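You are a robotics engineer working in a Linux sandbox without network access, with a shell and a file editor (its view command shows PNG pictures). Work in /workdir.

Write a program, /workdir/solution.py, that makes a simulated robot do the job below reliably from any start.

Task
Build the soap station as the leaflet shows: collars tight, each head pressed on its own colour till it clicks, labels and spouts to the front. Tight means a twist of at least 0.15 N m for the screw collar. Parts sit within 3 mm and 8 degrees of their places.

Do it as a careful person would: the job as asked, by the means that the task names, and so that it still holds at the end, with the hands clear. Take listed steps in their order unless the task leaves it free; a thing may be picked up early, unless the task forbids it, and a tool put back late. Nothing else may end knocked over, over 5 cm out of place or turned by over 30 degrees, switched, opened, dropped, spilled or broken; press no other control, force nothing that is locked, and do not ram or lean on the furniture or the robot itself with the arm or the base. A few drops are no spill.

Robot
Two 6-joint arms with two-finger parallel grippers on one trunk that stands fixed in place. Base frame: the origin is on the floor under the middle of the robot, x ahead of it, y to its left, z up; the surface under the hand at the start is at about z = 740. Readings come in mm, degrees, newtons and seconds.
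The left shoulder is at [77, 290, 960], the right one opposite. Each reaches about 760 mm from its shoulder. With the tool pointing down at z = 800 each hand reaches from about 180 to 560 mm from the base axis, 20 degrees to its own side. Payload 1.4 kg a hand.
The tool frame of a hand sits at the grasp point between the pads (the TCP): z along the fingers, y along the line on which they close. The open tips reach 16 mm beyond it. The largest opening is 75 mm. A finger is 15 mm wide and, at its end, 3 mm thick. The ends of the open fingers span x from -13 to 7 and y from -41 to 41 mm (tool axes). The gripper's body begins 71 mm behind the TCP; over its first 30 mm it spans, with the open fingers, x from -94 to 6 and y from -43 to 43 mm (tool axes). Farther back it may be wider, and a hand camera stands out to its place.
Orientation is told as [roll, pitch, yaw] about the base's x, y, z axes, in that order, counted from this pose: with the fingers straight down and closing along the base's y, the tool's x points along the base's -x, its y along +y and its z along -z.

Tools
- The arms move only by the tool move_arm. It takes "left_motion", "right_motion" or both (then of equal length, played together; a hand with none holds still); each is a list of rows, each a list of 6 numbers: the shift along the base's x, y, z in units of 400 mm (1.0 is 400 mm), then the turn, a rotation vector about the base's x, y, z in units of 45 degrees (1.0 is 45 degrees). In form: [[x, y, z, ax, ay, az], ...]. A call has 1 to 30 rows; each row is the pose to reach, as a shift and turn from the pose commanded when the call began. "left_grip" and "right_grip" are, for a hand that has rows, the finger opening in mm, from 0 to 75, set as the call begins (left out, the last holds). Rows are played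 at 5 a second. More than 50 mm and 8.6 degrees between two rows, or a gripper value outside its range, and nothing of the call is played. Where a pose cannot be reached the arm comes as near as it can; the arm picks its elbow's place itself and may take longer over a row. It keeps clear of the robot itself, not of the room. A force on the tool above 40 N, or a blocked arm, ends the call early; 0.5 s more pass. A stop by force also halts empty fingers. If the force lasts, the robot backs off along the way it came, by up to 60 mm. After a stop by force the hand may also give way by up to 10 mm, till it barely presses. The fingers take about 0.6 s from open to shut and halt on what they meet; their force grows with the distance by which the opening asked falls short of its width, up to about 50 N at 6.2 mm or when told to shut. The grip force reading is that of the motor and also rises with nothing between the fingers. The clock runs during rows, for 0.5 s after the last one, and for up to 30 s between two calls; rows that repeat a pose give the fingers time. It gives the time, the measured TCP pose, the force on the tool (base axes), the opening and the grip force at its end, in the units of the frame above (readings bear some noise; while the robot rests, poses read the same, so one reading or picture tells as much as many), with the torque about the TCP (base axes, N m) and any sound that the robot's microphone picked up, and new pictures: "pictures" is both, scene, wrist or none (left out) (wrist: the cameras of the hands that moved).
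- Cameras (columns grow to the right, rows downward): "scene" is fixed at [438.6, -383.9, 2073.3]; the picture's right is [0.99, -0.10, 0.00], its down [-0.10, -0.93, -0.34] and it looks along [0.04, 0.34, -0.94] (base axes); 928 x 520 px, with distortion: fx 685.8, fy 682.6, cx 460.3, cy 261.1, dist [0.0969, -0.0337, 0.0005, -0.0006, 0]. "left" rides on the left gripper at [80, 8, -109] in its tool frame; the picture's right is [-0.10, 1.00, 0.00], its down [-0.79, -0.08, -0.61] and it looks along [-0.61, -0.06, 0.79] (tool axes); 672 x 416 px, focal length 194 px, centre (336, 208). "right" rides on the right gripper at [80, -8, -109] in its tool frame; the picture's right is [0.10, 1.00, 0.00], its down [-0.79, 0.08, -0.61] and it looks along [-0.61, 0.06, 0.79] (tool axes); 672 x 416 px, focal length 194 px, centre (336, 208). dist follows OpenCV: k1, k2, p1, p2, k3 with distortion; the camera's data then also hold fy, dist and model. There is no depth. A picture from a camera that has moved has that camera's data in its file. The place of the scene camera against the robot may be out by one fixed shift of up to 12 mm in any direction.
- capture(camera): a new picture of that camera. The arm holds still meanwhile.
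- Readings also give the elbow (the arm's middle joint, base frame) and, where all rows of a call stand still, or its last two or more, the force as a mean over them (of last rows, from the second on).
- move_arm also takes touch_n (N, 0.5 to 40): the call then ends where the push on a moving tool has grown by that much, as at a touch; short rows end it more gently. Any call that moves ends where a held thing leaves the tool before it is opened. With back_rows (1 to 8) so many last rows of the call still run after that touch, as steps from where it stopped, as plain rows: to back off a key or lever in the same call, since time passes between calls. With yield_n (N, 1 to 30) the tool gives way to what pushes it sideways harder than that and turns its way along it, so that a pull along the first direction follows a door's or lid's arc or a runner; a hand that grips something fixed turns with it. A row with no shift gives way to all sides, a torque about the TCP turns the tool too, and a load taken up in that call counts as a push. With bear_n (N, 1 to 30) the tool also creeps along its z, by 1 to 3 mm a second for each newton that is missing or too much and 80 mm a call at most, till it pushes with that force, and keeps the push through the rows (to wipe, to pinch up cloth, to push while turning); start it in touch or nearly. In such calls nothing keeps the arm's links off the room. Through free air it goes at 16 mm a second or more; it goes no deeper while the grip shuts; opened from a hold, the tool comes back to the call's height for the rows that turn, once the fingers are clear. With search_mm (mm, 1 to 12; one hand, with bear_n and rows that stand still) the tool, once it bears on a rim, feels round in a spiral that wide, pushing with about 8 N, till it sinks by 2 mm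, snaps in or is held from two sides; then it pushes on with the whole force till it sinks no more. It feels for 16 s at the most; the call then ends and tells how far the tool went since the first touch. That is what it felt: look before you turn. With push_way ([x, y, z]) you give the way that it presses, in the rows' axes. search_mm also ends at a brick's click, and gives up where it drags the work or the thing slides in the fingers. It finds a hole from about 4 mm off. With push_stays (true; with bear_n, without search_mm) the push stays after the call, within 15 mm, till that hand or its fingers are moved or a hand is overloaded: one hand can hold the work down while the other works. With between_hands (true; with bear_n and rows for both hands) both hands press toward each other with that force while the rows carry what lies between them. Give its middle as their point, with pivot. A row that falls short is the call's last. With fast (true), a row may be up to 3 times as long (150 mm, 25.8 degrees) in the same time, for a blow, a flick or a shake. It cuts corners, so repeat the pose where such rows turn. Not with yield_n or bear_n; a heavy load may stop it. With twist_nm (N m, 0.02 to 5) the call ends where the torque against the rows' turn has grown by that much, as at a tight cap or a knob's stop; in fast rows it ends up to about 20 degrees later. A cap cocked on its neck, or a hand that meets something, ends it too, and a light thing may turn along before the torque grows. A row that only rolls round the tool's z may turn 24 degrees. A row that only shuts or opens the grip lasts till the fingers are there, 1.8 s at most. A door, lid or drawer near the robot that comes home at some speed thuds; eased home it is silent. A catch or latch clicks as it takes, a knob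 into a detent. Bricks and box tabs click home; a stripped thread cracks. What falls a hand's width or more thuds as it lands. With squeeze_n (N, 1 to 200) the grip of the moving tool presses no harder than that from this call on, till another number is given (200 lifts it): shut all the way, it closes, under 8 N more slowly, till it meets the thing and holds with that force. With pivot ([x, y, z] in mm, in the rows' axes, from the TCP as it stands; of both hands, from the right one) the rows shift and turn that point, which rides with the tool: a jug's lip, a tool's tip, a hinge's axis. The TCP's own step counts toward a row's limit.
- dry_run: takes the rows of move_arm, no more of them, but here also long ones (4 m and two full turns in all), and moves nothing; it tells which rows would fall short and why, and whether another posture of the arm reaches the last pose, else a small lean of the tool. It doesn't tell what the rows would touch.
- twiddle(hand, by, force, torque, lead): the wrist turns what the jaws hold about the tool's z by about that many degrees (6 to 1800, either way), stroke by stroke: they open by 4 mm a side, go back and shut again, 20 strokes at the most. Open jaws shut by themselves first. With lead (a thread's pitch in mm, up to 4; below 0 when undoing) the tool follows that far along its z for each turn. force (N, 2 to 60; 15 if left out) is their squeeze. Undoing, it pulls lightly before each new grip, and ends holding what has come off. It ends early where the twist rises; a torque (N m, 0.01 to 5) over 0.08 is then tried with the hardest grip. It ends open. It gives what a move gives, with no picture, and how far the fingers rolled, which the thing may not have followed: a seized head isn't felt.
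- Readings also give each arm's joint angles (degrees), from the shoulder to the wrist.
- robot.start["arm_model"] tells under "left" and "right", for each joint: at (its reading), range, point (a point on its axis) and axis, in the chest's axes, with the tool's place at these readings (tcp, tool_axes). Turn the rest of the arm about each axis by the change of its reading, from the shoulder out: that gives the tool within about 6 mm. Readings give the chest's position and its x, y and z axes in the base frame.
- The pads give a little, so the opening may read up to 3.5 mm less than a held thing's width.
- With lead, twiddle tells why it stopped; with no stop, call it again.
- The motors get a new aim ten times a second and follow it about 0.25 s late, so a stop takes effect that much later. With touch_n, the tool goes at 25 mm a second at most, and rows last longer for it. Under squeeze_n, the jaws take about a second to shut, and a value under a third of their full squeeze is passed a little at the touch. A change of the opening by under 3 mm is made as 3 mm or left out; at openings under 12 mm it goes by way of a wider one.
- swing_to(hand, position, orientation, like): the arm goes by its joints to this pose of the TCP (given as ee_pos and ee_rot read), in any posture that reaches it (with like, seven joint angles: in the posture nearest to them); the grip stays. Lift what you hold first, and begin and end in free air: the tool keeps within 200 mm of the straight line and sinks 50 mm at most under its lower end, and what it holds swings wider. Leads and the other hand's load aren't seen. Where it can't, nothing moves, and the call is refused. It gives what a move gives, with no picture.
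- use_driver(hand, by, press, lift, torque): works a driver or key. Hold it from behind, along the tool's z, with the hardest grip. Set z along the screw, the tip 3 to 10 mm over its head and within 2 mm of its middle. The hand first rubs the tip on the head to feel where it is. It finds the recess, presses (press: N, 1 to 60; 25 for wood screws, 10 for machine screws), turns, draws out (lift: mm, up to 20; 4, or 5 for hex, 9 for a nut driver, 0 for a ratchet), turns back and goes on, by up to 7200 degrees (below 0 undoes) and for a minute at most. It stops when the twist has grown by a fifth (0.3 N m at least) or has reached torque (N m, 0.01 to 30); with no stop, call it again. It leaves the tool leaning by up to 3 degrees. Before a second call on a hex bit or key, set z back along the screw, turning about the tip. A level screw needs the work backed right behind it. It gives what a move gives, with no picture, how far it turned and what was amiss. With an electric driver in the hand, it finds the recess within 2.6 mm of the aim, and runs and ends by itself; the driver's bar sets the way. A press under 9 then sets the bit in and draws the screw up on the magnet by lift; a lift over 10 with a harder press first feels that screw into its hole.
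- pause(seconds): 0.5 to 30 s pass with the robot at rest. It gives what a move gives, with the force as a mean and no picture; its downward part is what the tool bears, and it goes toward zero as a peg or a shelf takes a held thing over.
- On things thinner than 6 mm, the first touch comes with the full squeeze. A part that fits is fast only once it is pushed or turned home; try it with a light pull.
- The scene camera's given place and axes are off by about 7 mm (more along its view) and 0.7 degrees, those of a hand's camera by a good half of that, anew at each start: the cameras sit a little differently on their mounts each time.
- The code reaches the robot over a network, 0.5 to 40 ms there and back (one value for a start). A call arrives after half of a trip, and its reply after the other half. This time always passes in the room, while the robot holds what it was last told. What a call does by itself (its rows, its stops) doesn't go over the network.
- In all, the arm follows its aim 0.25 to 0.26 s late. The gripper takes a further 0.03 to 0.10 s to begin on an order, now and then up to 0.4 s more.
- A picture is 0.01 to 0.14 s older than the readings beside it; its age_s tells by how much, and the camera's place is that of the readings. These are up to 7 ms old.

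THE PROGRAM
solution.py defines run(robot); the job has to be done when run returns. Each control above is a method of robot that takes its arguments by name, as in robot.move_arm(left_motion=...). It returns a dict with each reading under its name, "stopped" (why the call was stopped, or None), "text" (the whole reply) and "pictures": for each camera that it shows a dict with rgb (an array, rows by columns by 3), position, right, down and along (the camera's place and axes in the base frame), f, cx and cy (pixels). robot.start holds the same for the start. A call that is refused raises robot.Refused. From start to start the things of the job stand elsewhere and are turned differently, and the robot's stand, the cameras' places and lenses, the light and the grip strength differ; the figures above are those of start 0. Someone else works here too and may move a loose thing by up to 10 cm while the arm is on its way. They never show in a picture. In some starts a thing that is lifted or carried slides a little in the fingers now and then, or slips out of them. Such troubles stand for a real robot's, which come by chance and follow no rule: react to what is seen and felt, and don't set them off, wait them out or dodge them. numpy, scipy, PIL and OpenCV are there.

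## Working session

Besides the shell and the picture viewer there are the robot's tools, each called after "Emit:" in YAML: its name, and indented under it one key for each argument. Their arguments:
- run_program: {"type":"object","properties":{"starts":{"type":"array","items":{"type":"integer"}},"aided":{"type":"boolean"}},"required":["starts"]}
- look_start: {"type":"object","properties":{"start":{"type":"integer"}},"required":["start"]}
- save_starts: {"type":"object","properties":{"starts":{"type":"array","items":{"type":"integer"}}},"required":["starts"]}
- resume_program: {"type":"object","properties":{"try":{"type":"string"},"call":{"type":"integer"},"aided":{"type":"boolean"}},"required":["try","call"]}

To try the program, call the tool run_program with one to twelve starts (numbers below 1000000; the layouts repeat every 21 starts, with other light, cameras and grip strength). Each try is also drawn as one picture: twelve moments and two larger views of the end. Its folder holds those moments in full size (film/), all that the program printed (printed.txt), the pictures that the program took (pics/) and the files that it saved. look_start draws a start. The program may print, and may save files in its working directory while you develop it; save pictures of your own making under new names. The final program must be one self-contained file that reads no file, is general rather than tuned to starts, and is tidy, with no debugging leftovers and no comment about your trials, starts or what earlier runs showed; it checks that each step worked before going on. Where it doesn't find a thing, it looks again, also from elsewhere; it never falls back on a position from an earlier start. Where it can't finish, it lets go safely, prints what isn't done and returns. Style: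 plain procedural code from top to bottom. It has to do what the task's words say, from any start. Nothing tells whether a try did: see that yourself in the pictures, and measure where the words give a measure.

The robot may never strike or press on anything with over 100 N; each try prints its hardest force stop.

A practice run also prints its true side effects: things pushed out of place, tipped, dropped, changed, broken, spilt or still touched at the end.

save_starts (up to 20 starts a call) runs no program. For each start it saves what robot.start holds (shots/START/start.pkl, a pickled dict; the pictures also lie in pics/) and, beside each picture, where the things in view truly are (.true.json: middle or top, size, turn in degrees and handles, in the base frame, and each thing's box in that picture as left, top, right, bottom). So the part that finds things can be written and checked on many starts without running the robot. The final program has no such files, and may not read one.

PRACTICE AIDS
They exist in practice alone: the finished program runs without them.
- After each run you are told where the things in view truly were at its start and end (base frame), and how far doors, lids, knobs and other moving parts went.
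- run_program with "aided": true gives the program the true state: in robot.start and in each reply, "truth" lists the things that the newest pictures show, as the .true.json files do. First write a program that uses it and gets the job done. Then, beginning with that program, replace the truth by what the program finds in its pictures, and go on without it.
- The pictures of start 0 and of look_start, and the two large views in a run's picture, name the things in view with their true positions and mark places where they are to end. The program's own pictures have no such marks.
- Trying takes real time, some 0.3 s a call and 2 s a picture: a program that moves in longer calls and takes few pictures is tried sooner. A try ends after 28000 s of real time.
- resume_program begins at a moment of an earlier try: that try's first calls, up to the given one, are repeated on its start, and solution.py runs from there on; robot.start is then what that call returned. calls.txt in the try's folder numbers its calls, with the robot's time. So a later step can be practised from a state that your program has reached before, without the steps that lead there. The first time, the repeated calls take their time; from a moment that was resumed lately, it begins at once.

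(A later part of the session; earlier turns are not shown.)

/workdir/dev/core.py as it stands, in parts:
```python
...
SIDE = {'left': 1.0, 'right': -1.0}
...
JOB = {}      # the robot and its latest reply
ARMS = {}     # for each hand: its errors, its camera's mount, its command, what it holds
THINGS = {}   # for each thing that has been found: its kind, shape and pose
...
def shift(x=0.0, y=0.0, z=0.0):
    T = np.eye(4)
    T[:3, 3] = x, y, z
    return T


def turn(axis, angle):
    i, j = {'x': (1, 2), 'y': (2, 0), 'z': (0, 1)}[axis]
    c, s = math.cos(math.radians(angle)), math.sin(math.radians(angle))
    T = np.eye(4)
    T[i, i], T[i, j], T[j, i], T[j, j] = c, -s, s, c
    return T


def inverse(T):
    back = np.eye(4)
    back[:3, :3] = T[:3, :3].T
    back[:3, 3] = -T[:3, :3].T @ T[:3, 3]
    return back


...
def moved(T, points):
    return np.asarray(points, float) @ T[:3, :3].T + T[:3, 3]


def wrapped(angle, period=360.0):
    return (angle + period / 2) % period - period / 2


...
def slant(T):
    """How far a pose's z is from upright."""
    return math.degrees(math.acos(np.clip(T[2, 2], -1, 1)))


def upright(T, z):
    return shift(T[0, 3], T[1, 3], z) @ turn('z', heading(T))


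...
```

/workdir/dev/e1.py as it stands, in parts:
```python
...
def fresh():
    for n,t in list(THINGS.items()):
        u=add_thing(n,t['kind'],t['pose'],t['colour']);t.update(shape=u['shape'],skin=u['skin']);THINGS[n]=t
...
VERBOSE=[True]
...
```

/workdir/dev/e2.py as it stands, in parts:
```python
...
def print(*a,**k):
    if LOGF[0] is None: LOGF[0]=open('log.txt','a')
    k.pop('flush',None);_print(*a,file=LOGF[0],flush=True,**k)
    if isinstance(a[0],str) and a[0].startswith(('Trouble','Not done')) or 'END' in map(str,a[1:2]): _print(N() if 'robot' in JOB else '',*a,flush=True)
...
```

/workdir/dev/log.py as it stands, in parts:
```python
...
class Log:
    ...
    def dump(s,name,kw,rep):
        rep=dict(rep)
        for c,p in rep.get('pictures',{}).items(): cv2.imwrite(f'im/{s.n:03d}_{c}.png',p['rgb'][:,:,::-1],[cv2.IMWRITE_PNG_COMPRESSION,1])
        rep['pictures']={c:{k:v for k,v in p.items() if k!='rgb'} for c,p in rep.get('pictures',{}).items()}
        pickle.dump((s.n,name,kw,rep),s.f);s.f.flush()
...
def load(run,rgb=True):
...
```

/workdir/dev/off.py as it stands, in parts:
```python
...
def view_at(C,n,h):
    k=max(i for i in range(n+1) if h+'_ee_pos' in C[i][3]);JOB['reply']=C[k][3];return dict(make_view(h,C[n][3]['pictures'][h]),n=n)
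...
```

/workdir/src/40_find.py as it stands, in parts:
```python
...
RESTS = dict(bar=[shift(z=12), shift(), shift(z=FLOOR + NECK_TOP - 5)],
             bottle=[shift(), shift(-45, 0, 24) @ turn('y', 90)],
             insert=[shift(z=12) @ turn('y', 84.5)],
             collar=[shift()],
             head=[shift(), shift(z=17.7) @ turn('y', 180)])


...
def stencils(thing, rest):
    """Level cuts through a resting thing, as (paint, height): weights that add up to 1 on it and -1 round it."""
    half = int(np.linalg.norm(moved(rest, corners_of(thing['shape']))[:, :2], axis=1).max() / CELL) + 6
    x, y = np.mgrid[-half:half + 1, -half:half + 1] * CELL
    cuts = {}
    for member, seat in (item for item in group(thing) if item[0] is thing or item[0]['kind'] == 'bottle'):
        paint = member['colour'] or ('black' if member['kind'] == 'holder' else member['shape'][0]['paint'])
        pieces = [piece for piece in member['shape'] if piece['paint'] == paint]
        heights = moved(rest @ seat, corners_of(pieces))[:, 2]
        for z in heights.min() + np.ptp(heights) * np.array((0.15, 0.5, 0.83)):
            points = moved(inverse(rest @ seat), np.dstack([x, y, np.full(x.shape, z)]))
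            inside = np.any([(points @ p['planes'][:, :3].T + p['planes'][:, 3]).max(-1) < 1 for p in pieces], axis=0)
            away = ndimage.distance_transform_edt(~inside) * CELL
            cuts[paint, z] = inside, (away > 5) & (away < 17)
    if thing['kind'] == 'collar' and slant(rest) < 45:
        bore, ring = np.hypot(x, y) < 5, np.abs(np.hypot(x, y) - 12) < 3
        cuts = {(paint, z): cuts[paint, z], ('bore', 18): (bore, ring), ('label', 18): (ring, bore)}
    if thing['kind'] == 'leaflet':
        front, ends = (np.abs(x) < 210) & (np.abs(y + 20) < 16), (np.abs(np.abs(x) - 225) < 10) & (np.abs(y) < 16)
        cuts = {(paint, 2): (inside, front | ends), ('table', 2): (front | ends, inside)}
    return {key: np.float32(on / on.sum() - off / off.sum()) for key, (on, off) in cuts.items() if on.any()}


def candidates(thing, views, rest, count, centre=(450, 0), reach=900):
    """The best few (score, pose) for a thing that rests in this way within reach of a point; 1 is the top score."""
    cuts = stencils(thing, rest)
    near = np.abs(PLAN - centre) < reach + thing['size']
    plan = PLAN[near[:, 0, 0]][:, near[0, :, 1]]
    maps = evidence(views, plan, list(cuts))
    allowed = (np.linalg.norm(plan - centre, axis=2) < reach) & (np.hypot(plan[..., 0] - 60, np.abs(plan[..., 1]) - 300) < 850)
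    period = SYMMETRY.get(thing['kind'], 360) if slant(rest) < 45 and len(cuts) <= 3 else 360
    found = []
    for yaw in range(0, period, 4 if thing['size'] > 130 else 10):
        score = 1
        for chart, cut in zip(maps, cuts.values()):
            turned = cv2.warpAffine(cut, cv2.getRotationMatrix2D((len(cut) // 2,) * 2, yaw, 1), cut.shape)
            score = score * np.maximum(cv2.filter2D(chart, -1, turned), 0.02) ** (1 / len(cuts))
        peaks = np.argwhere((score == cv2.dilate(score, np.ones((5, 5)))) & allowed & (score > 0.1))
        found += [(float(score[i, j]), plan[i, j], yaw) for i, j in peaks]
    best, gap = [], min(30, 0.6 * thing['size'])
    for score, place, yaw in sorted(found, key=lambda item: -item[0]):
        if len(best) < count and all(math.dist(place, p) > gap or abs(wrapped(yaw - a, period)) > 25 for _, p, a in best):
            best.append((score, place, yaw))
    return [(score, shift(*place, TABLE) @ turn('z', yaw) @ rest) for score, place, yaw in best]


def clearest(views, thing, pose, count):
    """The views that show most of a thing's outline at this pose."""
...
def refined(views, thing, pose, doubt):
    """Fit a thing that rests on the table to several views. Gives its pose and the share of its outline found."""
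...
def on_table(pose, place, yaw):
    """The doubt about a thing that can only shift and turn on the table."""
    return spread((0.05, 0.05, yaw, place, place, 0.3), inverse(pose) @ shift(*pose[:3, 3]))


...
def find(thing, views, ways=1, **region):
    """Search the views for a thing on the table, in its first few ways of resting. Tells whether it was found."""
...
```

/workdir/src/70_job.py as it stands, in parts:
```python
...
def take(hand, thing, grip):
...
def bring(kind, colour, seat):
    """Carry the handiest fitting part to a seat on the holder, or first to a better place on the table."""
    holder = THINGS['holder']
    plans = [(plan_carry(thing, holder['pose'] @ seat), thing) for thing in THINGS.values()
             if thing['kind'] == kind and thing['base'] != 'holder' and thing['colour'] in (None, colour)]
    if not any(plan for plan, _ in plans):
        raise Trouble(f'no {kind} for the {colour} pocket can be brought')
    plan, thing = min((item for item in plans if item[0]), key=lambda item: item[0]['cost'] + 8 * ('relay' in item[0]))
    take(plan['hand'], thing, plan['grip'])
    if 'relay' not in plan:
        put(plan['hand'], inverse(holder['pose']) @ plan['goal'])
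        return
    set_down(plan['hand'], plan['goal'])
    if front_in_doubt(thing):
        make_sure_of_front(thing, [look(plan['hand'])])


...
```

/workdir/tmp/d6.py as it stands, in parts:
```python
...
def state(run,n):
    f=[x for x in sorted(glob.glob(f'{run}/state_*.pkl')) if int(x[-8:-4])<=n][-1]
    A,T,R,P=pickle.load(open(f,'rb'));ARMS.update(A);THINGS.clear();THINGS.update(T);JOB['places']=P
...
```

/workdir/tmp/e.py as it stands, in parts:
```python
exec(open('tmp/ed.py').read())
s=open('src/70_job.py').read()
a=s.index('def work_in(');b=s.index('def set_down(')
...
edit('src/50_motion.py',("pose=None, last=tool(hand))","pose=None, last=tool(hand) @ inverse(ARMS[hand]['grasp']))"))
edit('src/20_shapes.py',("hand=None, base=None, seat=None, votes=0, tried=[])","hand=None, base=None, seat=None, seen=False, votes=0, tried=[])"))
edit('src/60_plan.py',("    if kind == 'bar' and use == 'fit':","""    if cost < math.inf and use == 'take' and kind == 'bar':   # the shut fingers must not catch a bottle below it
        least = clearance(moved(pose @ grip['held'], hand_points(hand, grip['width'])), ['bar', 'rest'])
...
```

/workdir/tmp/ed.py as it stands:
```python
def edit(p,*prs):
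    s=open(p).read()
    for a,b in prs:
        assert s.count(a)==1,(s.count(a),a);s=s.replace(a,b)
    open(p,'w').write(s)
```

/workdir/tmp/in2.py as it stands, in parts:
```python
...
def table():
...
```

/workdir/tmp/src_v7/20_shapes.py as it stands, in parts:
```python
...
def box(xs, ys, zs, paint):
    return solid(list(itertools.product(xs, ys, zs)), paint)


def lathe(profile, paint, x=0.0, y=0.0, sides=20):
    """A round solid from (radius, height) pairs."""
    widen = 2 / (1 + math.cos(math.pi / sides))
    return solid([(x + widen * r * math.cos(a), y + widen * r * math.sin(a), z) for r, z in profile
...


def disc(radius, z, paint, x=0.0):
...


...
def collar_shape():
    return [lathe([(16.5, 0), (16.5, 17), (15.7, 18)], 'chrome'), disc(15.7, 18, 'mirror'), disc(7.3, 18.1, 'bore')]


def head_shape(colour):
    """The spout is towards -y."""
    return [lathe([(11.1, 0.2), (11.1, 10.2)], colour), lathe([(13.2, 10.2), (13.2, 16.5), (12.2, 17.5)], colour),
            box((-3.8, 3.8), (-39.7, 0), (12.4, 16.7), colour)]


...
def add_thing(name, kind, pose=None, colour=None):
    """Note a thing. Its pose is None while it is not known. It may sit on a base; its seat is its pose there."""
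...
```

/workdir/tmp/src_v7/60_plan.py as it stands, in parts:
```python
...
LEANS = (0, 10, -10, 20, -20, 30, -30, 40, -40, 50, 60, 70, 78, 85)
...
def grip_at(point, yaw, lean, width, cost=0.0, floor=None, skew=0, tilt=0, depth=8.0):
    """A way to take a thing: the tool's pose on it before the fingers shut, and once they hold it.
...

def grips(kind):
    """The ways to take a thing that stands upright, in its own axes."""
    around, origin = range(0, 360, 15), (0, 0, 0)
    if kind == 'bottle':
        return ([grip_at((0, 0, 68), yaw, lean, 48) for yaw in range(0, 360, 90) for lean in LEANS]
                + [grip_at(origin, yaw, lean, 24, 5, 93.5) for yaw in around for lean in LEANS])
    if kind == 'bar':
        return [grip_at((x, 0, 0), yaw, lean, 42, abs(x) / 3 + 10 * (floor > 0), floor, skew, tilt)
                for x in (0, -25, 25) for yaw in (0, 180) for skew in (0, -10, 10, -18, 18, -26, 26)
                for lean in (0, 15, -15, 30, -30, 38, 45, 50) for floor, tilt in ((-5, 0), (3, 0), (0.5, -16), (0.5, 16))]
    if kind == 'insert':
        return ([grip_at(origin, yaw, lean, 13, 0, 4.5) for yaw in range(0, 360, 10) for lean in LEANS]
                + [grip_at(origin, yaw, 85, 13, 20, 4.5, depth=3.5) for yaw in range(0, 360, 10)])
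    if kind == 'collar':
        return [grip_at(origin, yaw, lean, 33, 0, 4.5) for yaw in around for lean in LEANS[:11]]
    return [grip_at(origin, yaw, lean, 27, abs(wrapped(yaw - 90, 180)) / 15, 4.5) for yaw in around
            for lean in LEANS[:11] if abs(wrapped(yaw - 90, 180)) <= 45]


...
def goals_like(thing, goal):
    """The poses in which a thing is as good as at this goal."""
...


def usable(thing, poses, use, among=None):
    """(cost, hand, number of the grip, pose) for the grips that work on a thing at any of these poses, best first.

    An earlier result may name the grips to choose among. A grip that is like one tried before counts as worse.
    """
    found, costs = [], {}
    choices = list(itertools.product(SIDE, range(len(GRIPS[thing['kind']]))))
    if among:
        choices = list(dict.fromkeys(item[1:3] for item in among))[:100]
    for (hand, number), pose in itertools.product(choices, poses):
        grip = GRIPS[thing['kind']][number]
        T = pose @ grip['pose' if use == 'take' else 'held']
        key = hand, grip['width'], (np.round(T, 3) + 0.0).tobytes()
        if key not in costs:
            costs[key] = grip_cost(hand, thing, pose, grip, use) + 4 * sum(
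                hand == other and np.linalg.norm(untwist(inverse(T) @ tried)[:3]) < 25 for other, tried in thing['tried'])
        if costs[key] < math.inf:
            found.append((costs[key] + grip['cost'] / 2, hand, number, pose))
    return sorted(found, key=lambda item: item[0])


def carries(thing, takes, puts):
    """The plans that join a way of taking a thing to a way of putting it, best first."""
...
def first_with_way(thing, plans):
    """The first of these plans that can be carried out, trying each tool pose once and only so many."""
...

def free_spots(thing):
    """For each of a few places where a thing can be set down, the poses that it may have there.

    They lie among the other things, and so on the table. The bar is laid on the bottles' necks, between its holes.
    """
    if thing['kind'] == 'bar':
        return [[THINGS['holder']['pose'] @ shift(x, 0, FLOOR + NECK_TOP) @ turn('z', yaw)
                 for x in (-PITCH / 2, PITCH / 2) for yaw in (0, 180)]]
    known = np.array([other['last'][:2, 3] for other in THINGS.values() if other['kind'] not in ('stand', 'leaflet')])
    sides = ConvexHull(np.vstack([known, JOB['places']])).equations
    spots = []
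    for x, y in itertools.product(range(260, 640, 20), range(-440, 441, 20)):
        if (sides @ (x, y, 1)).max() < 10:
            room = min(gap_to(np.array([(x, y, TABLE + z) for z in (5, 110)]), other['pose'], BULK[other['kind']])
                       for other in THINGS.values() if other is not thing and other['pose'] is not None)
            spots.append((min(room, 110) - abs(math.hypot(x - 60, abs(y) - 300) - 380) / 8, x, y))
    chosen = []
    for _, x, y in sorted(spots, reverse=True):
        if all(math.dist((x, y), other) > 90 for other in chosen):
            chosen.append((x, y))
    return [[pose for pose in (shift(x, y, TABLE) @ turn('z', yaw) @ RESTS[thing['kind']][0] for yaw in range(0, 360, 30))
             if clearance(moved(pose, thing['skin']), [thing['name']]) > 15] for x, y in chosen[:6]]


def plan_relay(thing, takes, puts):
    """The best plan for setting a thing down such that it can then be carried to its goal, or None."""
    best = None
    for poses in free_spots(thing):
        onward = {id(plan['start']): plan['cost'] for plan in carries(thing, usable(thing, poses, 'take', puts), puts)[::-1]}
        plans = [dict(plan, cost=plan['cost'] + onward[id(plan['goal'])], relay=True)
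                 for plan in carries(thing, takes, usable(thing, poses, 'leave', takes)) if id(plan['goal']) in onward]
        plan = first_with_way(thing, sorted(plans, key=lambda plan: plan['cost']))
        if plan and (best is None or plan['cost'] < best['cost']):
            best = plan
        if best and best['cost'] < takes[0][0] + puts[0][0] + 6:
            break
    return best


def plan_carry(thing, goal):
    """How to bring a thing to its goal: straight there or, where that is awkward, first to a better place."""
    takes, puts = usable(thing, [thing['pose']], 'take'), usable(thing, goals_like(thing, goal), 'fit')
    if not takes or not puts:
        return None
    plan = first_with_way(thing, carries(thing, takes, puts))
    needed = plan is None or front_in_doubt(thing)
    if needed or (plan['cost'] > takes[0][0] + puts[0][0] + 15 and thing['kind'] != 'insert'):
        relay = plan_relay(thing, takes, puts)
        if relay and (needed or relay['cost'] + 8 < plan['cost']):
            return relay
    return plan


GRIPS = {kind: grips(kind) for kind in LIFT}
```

View /workdir/tmp/m.jpg

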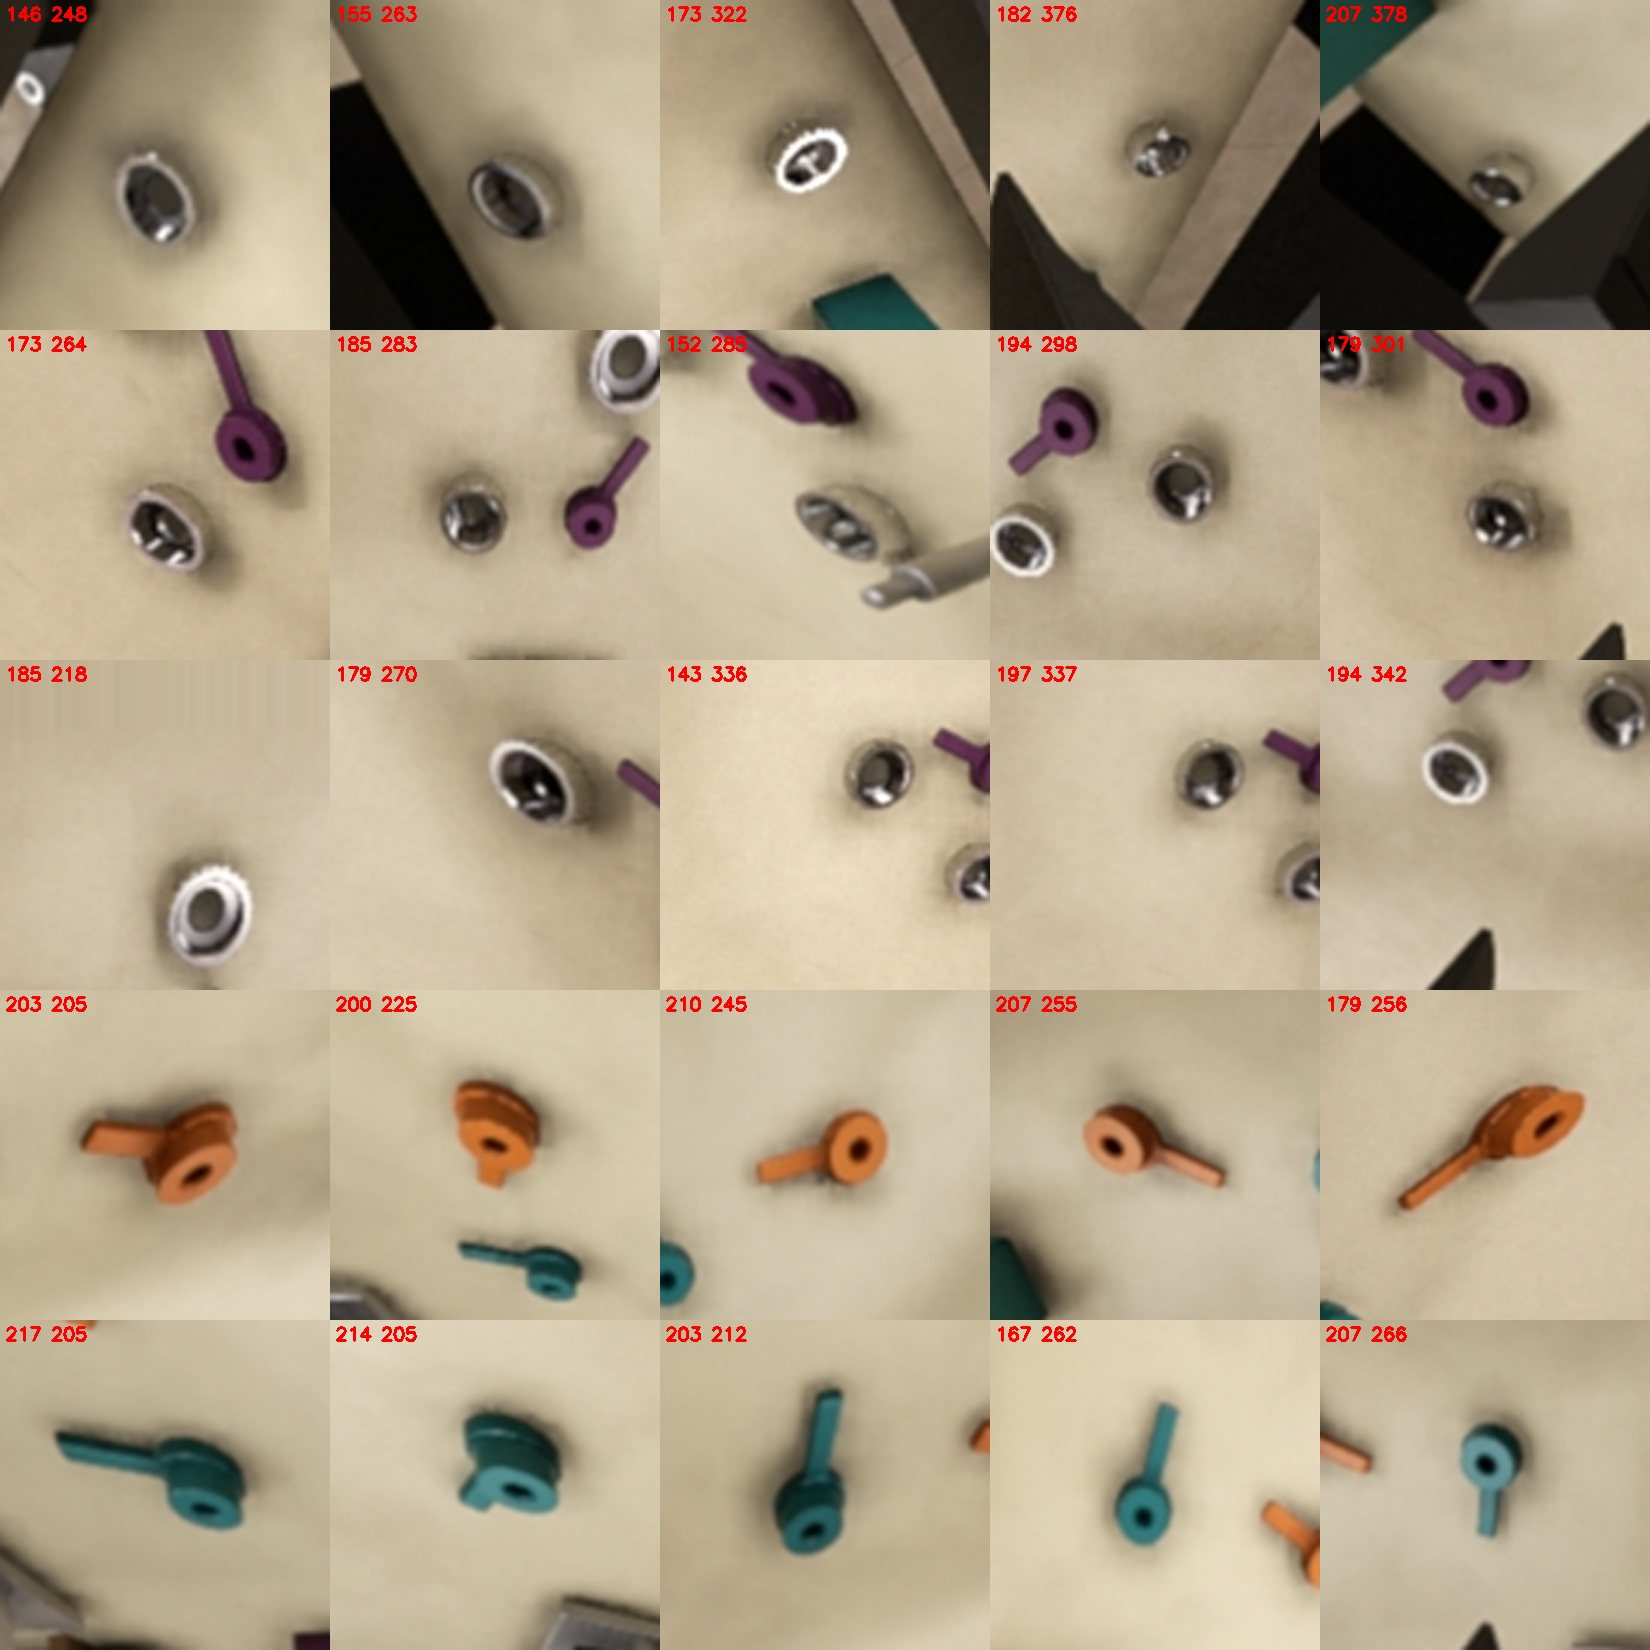

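```bash
cd /workdir
python - <<'EOF'
exec(open('tmp/ed.py').read())
edit('src/20_shapes.py',('''    return [lathe([(16.5, 0), (16.5, 17), (15.7, 18)], 'chrome'), disc(15.7, 18, 'mirror'), disc(7.3, 18.1, 'bore')]
''','''    return [lathe([(16.5, 0), (16.5, 17), (15.7, 18)], 'chrome'), disc(15.7, 18, 'mirror'), disc(7.3, 18.1, 'bore'),
            disc(12.8, -0.1, 'bore')]
'''),('''            box((-3.8, 3.8), (-39.7, 0), (12.4, 16.7), colour)]
''','''            box((-3.8, 3.8), (-39.7, 0), (12.4, 16.7), colour), disc(3.6, 0.1, 'hole')]
'''))
edit('src/40_find.py',('''             collar=[shift()],
             head=[shift(), shift(z=17.7) @ turn('y', 180)])
''','''             collar=[shift(), shift(z=18) @ turn('y', 180), shift(-9, 0, 16.5) @ turn('y', 90)],
             head=[shift(), shift(z=17.7) @ turn('y', 180)]
             + [shift(-9 * s, 0, 13.3) @ turn('y', 90 * s) @ turn('z', 15 * s) for s in (1, -1)])
'''),('''    if thing['kind'] == 'leaflet':
        front, ends''','''    if thing['kind'] == 'collar' and slant(rest) > 135:
        cuts = {(paint, z): cuts[paint, z], ('bore', 18): (np.abs(np.hypot(x, y) - 10) < 2.5, cuts[paint, z][1])}
    if thing['kind'] == 'leaflet':
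        front, ends'''),("if slant(rest) < 45 and len(cuts) <= 3 else 360","if abs(rest[2, 2]) > 0.7 and len(cuts) <= 3 else 360"))
edit('src/60_plan.py',('''def grips(kind):
    """The ways to take a thing that stands upright, in its own axes."""
''','''def grips_at_rest(rest, point, yaws, width, floor):
    """Ways to take a thing that rests otherwise than upright. The point and the floor are told from the table."""
    return [dict(grip, pose=inverse(rest) @ grip['pose'], held=inverse(rest) @ grip['held'])
            for grip in (grip_at(point, yaw, lean, width, 0, floor, depth=5) for yaw in yaws for lean in LEANS[:10])]


def grips(kind):
    """The ways to take a thing, in its own axes.

    A head that is upside down is taken above its disc; one that lies on its side, from its back to the tip of its spout.
    """
'''),('''    if kind == 'collar':
        return [grip_at(origin, yaw, lean, 33, 0, 4.5) for yaw in around for lean in LEANS[:11]]
    return [grip_at(origin, yaw, lean, 27, abs(wrapped(yaw - 90, 180)) / 15, 4.5) for yaw in around
            for lean in LEANS[:11] if abs(wrapped(yaw - 90, 180)) <= 45]
''','''    _, upside_down, *sides = RESTS[kind]
    if kind == 'collar':
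        return ([grip_at(origin, yaw, lean, 33, 0, 4.5) for yaw in around for lean in LEANS[:11]]
                + grips_at_rest(upside_down, origin, around, 33, 4.5))
    return ([grip_at(origin, yaw, lean, 27, abs(wrapped(yaw - 90, 180)) / 15, 4.5) for yaw in around
             for lean in LEANS[:11] if abs(wrapped(yaw - 90, 180)) <= 45]
            + grips_at_rest(upside_down, origin, around, 23, 10)
            + [grip for rest in sides for grip in grips_at_rest(rest, (moved(rest, (0, 0, 14.5))[0], -13, 0), (0, 180), 52.5, 3)])


def suits(thing, pose, grip):
    """Whether a grip is meant for a thing that rests like this: it does not come from below, and it closes level."""
    T = pose @ grip['held']
    return T[2, 2] < 0 and (abs(T[2, 1]) < 0.2 or thing['kind'] == 'bar')
'''),('''    An earlier result may name the grips to choose among. A grip that is like one tried before counts as worse.
    """
    found, costs = [], {}
    choices = list(itertools.product(SIDE, range(len(GRIPS[thing['kind']]))))
    if among:
        choices = list(dict.fromkeys(item[1:3] for item in among))[:100]
    for (hand, number), pose in itertools.product(choices, poses):
        grip = GRIPS[thing['kind']][number]
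        T =''','''    The choice may be narrowed to some (hand, number) pairs. A grip that is like one tried before counts as worse.
    """
    found, costs = [], {}
    for (hand, number), pose in itertools.product(grips_for(thing, poses[:1]) if among is None else among, poses):
        grip = GRIPS[thing['kind']][number]
        T ='''),('''def usable(''','''def grips_for(thing, poses):
    """(hand, number) for the grips that suit a thing at all of these poses."""
    return [(hand, number) for number, grip in enumerate(GRIPS[thing['kind']])
            if all(suits(thing, pose, grip) for pose in poses) for hand in SIDE]


def best_grips(options):
    return list(dict.fromkeys(option[1:3] for option in options))[:100]


def usable('''),('''def free_spots(thing):
    """For each of a few places where a thing can be set down, the poses that it may have there.
''','''def free_spots(thing, rest):
    """For each of a few places where a thing can be set down to rest in this way, the poses that it may have there.
'''),("turn('z', yaw) @ RESTS[thing['kind']][0] for yaw","turn('z', yaw) @ rest for yaw"),
('''def plan_relay(thing, takes, puts):
''','''def plan_relay(thing, takes, puts, rest):
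'''),('''    for poses in free_spots(thing):
        onward = {id(plan['start']): plan['cost'] for plan in carries(thing, usable(thing, poses, 'take', puts), puts)[::-1]}
        plans = [dict(plan, cost=plan['cost'] + onward[id(plan['goal'])], relay=True)
                 for plan in carries(thing, takes, usable(thing, poses, 'leave', takes)) if id(plan['goal']) in onward]
''','''    for poses in free_spots(thing, rest):
        retakes, leaves = usable(thing, poses, 'take', best_grips(puts)), usable(thing, poses, 'leave', best_grips(takes))
        onward = {id(plan['start']): plan['cost'] for plan in carries(thing, retakes, puts)[::-1]}
        plans = [dict(plan, cost=plan['cost'] + onward[id(plan['goal'])], relay=True)
                 for plan in carries(thing, takes, leaves) if id(plan['goal']) in onward]
'''),('''def plan_carry(thing, goal):
    """How to bring a thing to its goal: straight there or, where that is awkward, first to a better place."""
''','''def plan_righting(thing):
    """How to give a collar or a head a quarter turn towards upright, or else to bring it to where that can be done."""
    pose, rests, puts = thing['pose'], RESTS[thing['kind']], []
    starts = goals_like(thing, pose) if slant(pose) > 135 else [pose]
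    for rest in rests:
        if abs(slant(pose) - slant(rest) - 90) < 45:
            puts += usable(thing, sum(free_spots(thing, rest), []), 'leave', grips_for(thing, [pose, rest]))
    puts.sort(key=lambda option: option[0])
    plan = first_with_way(thing, carries(thing, usable(thing, starts, 'take', best_grips(puts)), puts))
    if plan is None and puts:
        return plan_relay(thing, usable(thing, [pose], 'take'), puts, max(rests, key=lambda rest: rest[2, :3] @ pose[2, :3]))
    return plan and dict(plan, relay=True)


def plan_carry(thing, goal):
    """How to bring a thing to its goal: straight there or, where that is awkward, first to a better place."""
    if thing['kind'] in ('collar', 'head') and slant(thing['pose']) > 45:
        return plan_righting(thing)
'''),("relay = plan_relay(thing, takes, puts)\n","relay = plan_relay(thing, takes, puts, RESTS[thing['kind']][0])\n"),
("        if relay and (needed or","        if relay and (needed or"))
edit('src/70_job.py',("    take(plan['hand'], thing, plan['grip'])\n","    thing['pose'] = plan['start']\n    take(plan['hand'], thing, plan['grip'])\n"))
EOF
grep -n "free_spots\|plan_relay" src/*.py tmp/pl.py dev/x1.py | cut -c1-140; python build.py dev/aid.py dev/e1.py dev/e2.py
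cat > tmp/fl.py <<'EOF'
exec(open('/workdir/tmp/d6.py').read().split('if __name__')[0]);VERBOSE[0]=False;fit_things=_fit_things
run='runs/048_start234';C=load(run);state(run,999);fresh()
views=[view_at(C,n,kw['camera']) for n,name,kw,r in C if 142<n<199 and name=='capture'];print(len(views))
for n in('orange head','teal head'): THINGS[n]['pose']=THINGS[n]['last']=None
add_thing('purple head','head',None,'purple');[add_thing(f'collar {k}','collar') for k in(1,2,3)]
def show(thing):
    for k,rest in enumerate(RESTS[thing['kind']]):
        o=[]
        for score,g in candidates(thing,views,rest,4 if thing['kind']=='collar' else 1):
            p,s=refined(clearest(views,thing,g,3),thing,g,on_table(g,6,12));o.append(f'{p[:2,3].round()} {score:.2f} {s:.2f}')
        print('  ',k,*o)
for n in('orange head','teal head','purple head','collar 1','collar 2','collar 3'):
    t=THINGS[n];print(n)
    if n not in('collar 2','collar 3'): show(t)
    t0=time.time();print('   ->',find(t,views,9),t['pose'] is not None and (t['pose'][:3,3],slant(t['pose'])),round(time.time()-t0,1))
pickle.dump((ARMS,THINGS,{},JOB['places']),open('tmp/flipped.pkl','wb'))
EOF
python tmp/fl.py
```

```text
src/60_plan.py:178:def free_spots(thing, rest):
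src/60_plan.py:202:def plan_relay(thing, takes, puts, rest):
src/60_plan.py:205:    for poses in free_spots(thing, rest):
src/60_plan.py:224:            puts += usable(thing, sum(free_spots(thing, rest), []), 'leave', grips_for(thing, [pose, rest]))
src/60_plan.py:228:        return plan_relay(thing, usable(thing, [pose], 'take'), puts, max(rests, key=lambda rest: rest[2, :3] @ pose[2, :
src/60_plan.py:242:        relay = plan_relay(thing, takes, puts, RESTS[thing['kind']][0])
dev/x1.py:15:            thing['tried']=[];takes=usable(thing,[thing['pose']],'take');spots=free_spots(thing)
19
orange head
   0 [354. 252.] 0.65 0.51
   1 [355. 254.] 0.67 0.73
   2 [347. 245.] 0.59 0.32
   3 [356. 262.] 0.59 0.63
   -> True (array([354.8, 254. , 757.7]), 180.0) 7.1
teal head
   0 [441. 214.] 0.72 0.55
   1 [442. 215.] 0.73 0.67
   2 [433. 220.] 0.67 0.30
   3 [450. 209.] 0.66 0.30
   -> True (array([441.6, 215. , 757.7]), 180.0) 7.3
purple head
   0 [ 356. -247.] 0.70 0.45
   1 [ 357. -248.] 0.73 0.74
   2 [ 350. -238.] 0.68 0.33
   3 [ 363. -250.] 0.68 0.51
   -> True (array([ 356.7, -248. ,  757.7]), 180.0) 7.0
collar 1
   0 [ 413. -264.] 0.58 0.50 [ 332. -306.] 0.55 0.45 [210.  71.] 0.47 0.38 [ 173. -226.] 0.34 0.07
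   1 [ 412. -264.] 0.64 0.61 [ 332. -308.] 0.59 0.62 [210.  73.] 0.56 0.55 [ 149. -224.] 0.47 0.07
   2 [ 400. -259.] 0.63 0.37 [ 417. -261.] 0.63 0.34 [ 406. -265.] 0.60 0.37 [ 416. -255.] 0.60 0.30
   -> True (array([ 412.3, -263.7,  758. ]), 180.0) 2.9
collar 2
   -> True (array([ 331.8, -307.8,  758. ]), 180.0) 2.8
collar 3
   -> True (array([210.3,  72.7, 758. ]), 180.0) 2.9
```

```bash
cd /workdir && ls && wc -l src/*.py && cat tmp/resume.json
```

```text
build.py
dev
pics
runs
shots
solution.py
src
start0
tmp
   195 src/10_poses.py
   198 src/20_shapes.py
   271 src/30_fit.py
   217 src/40_find.py
   316 src/50_motion.py
   163 src/55_survey.py
   248 src/60_plan.py
   526 src/70_job.py
  2134 total
{"try":"runs/046_start234","call":63}
```

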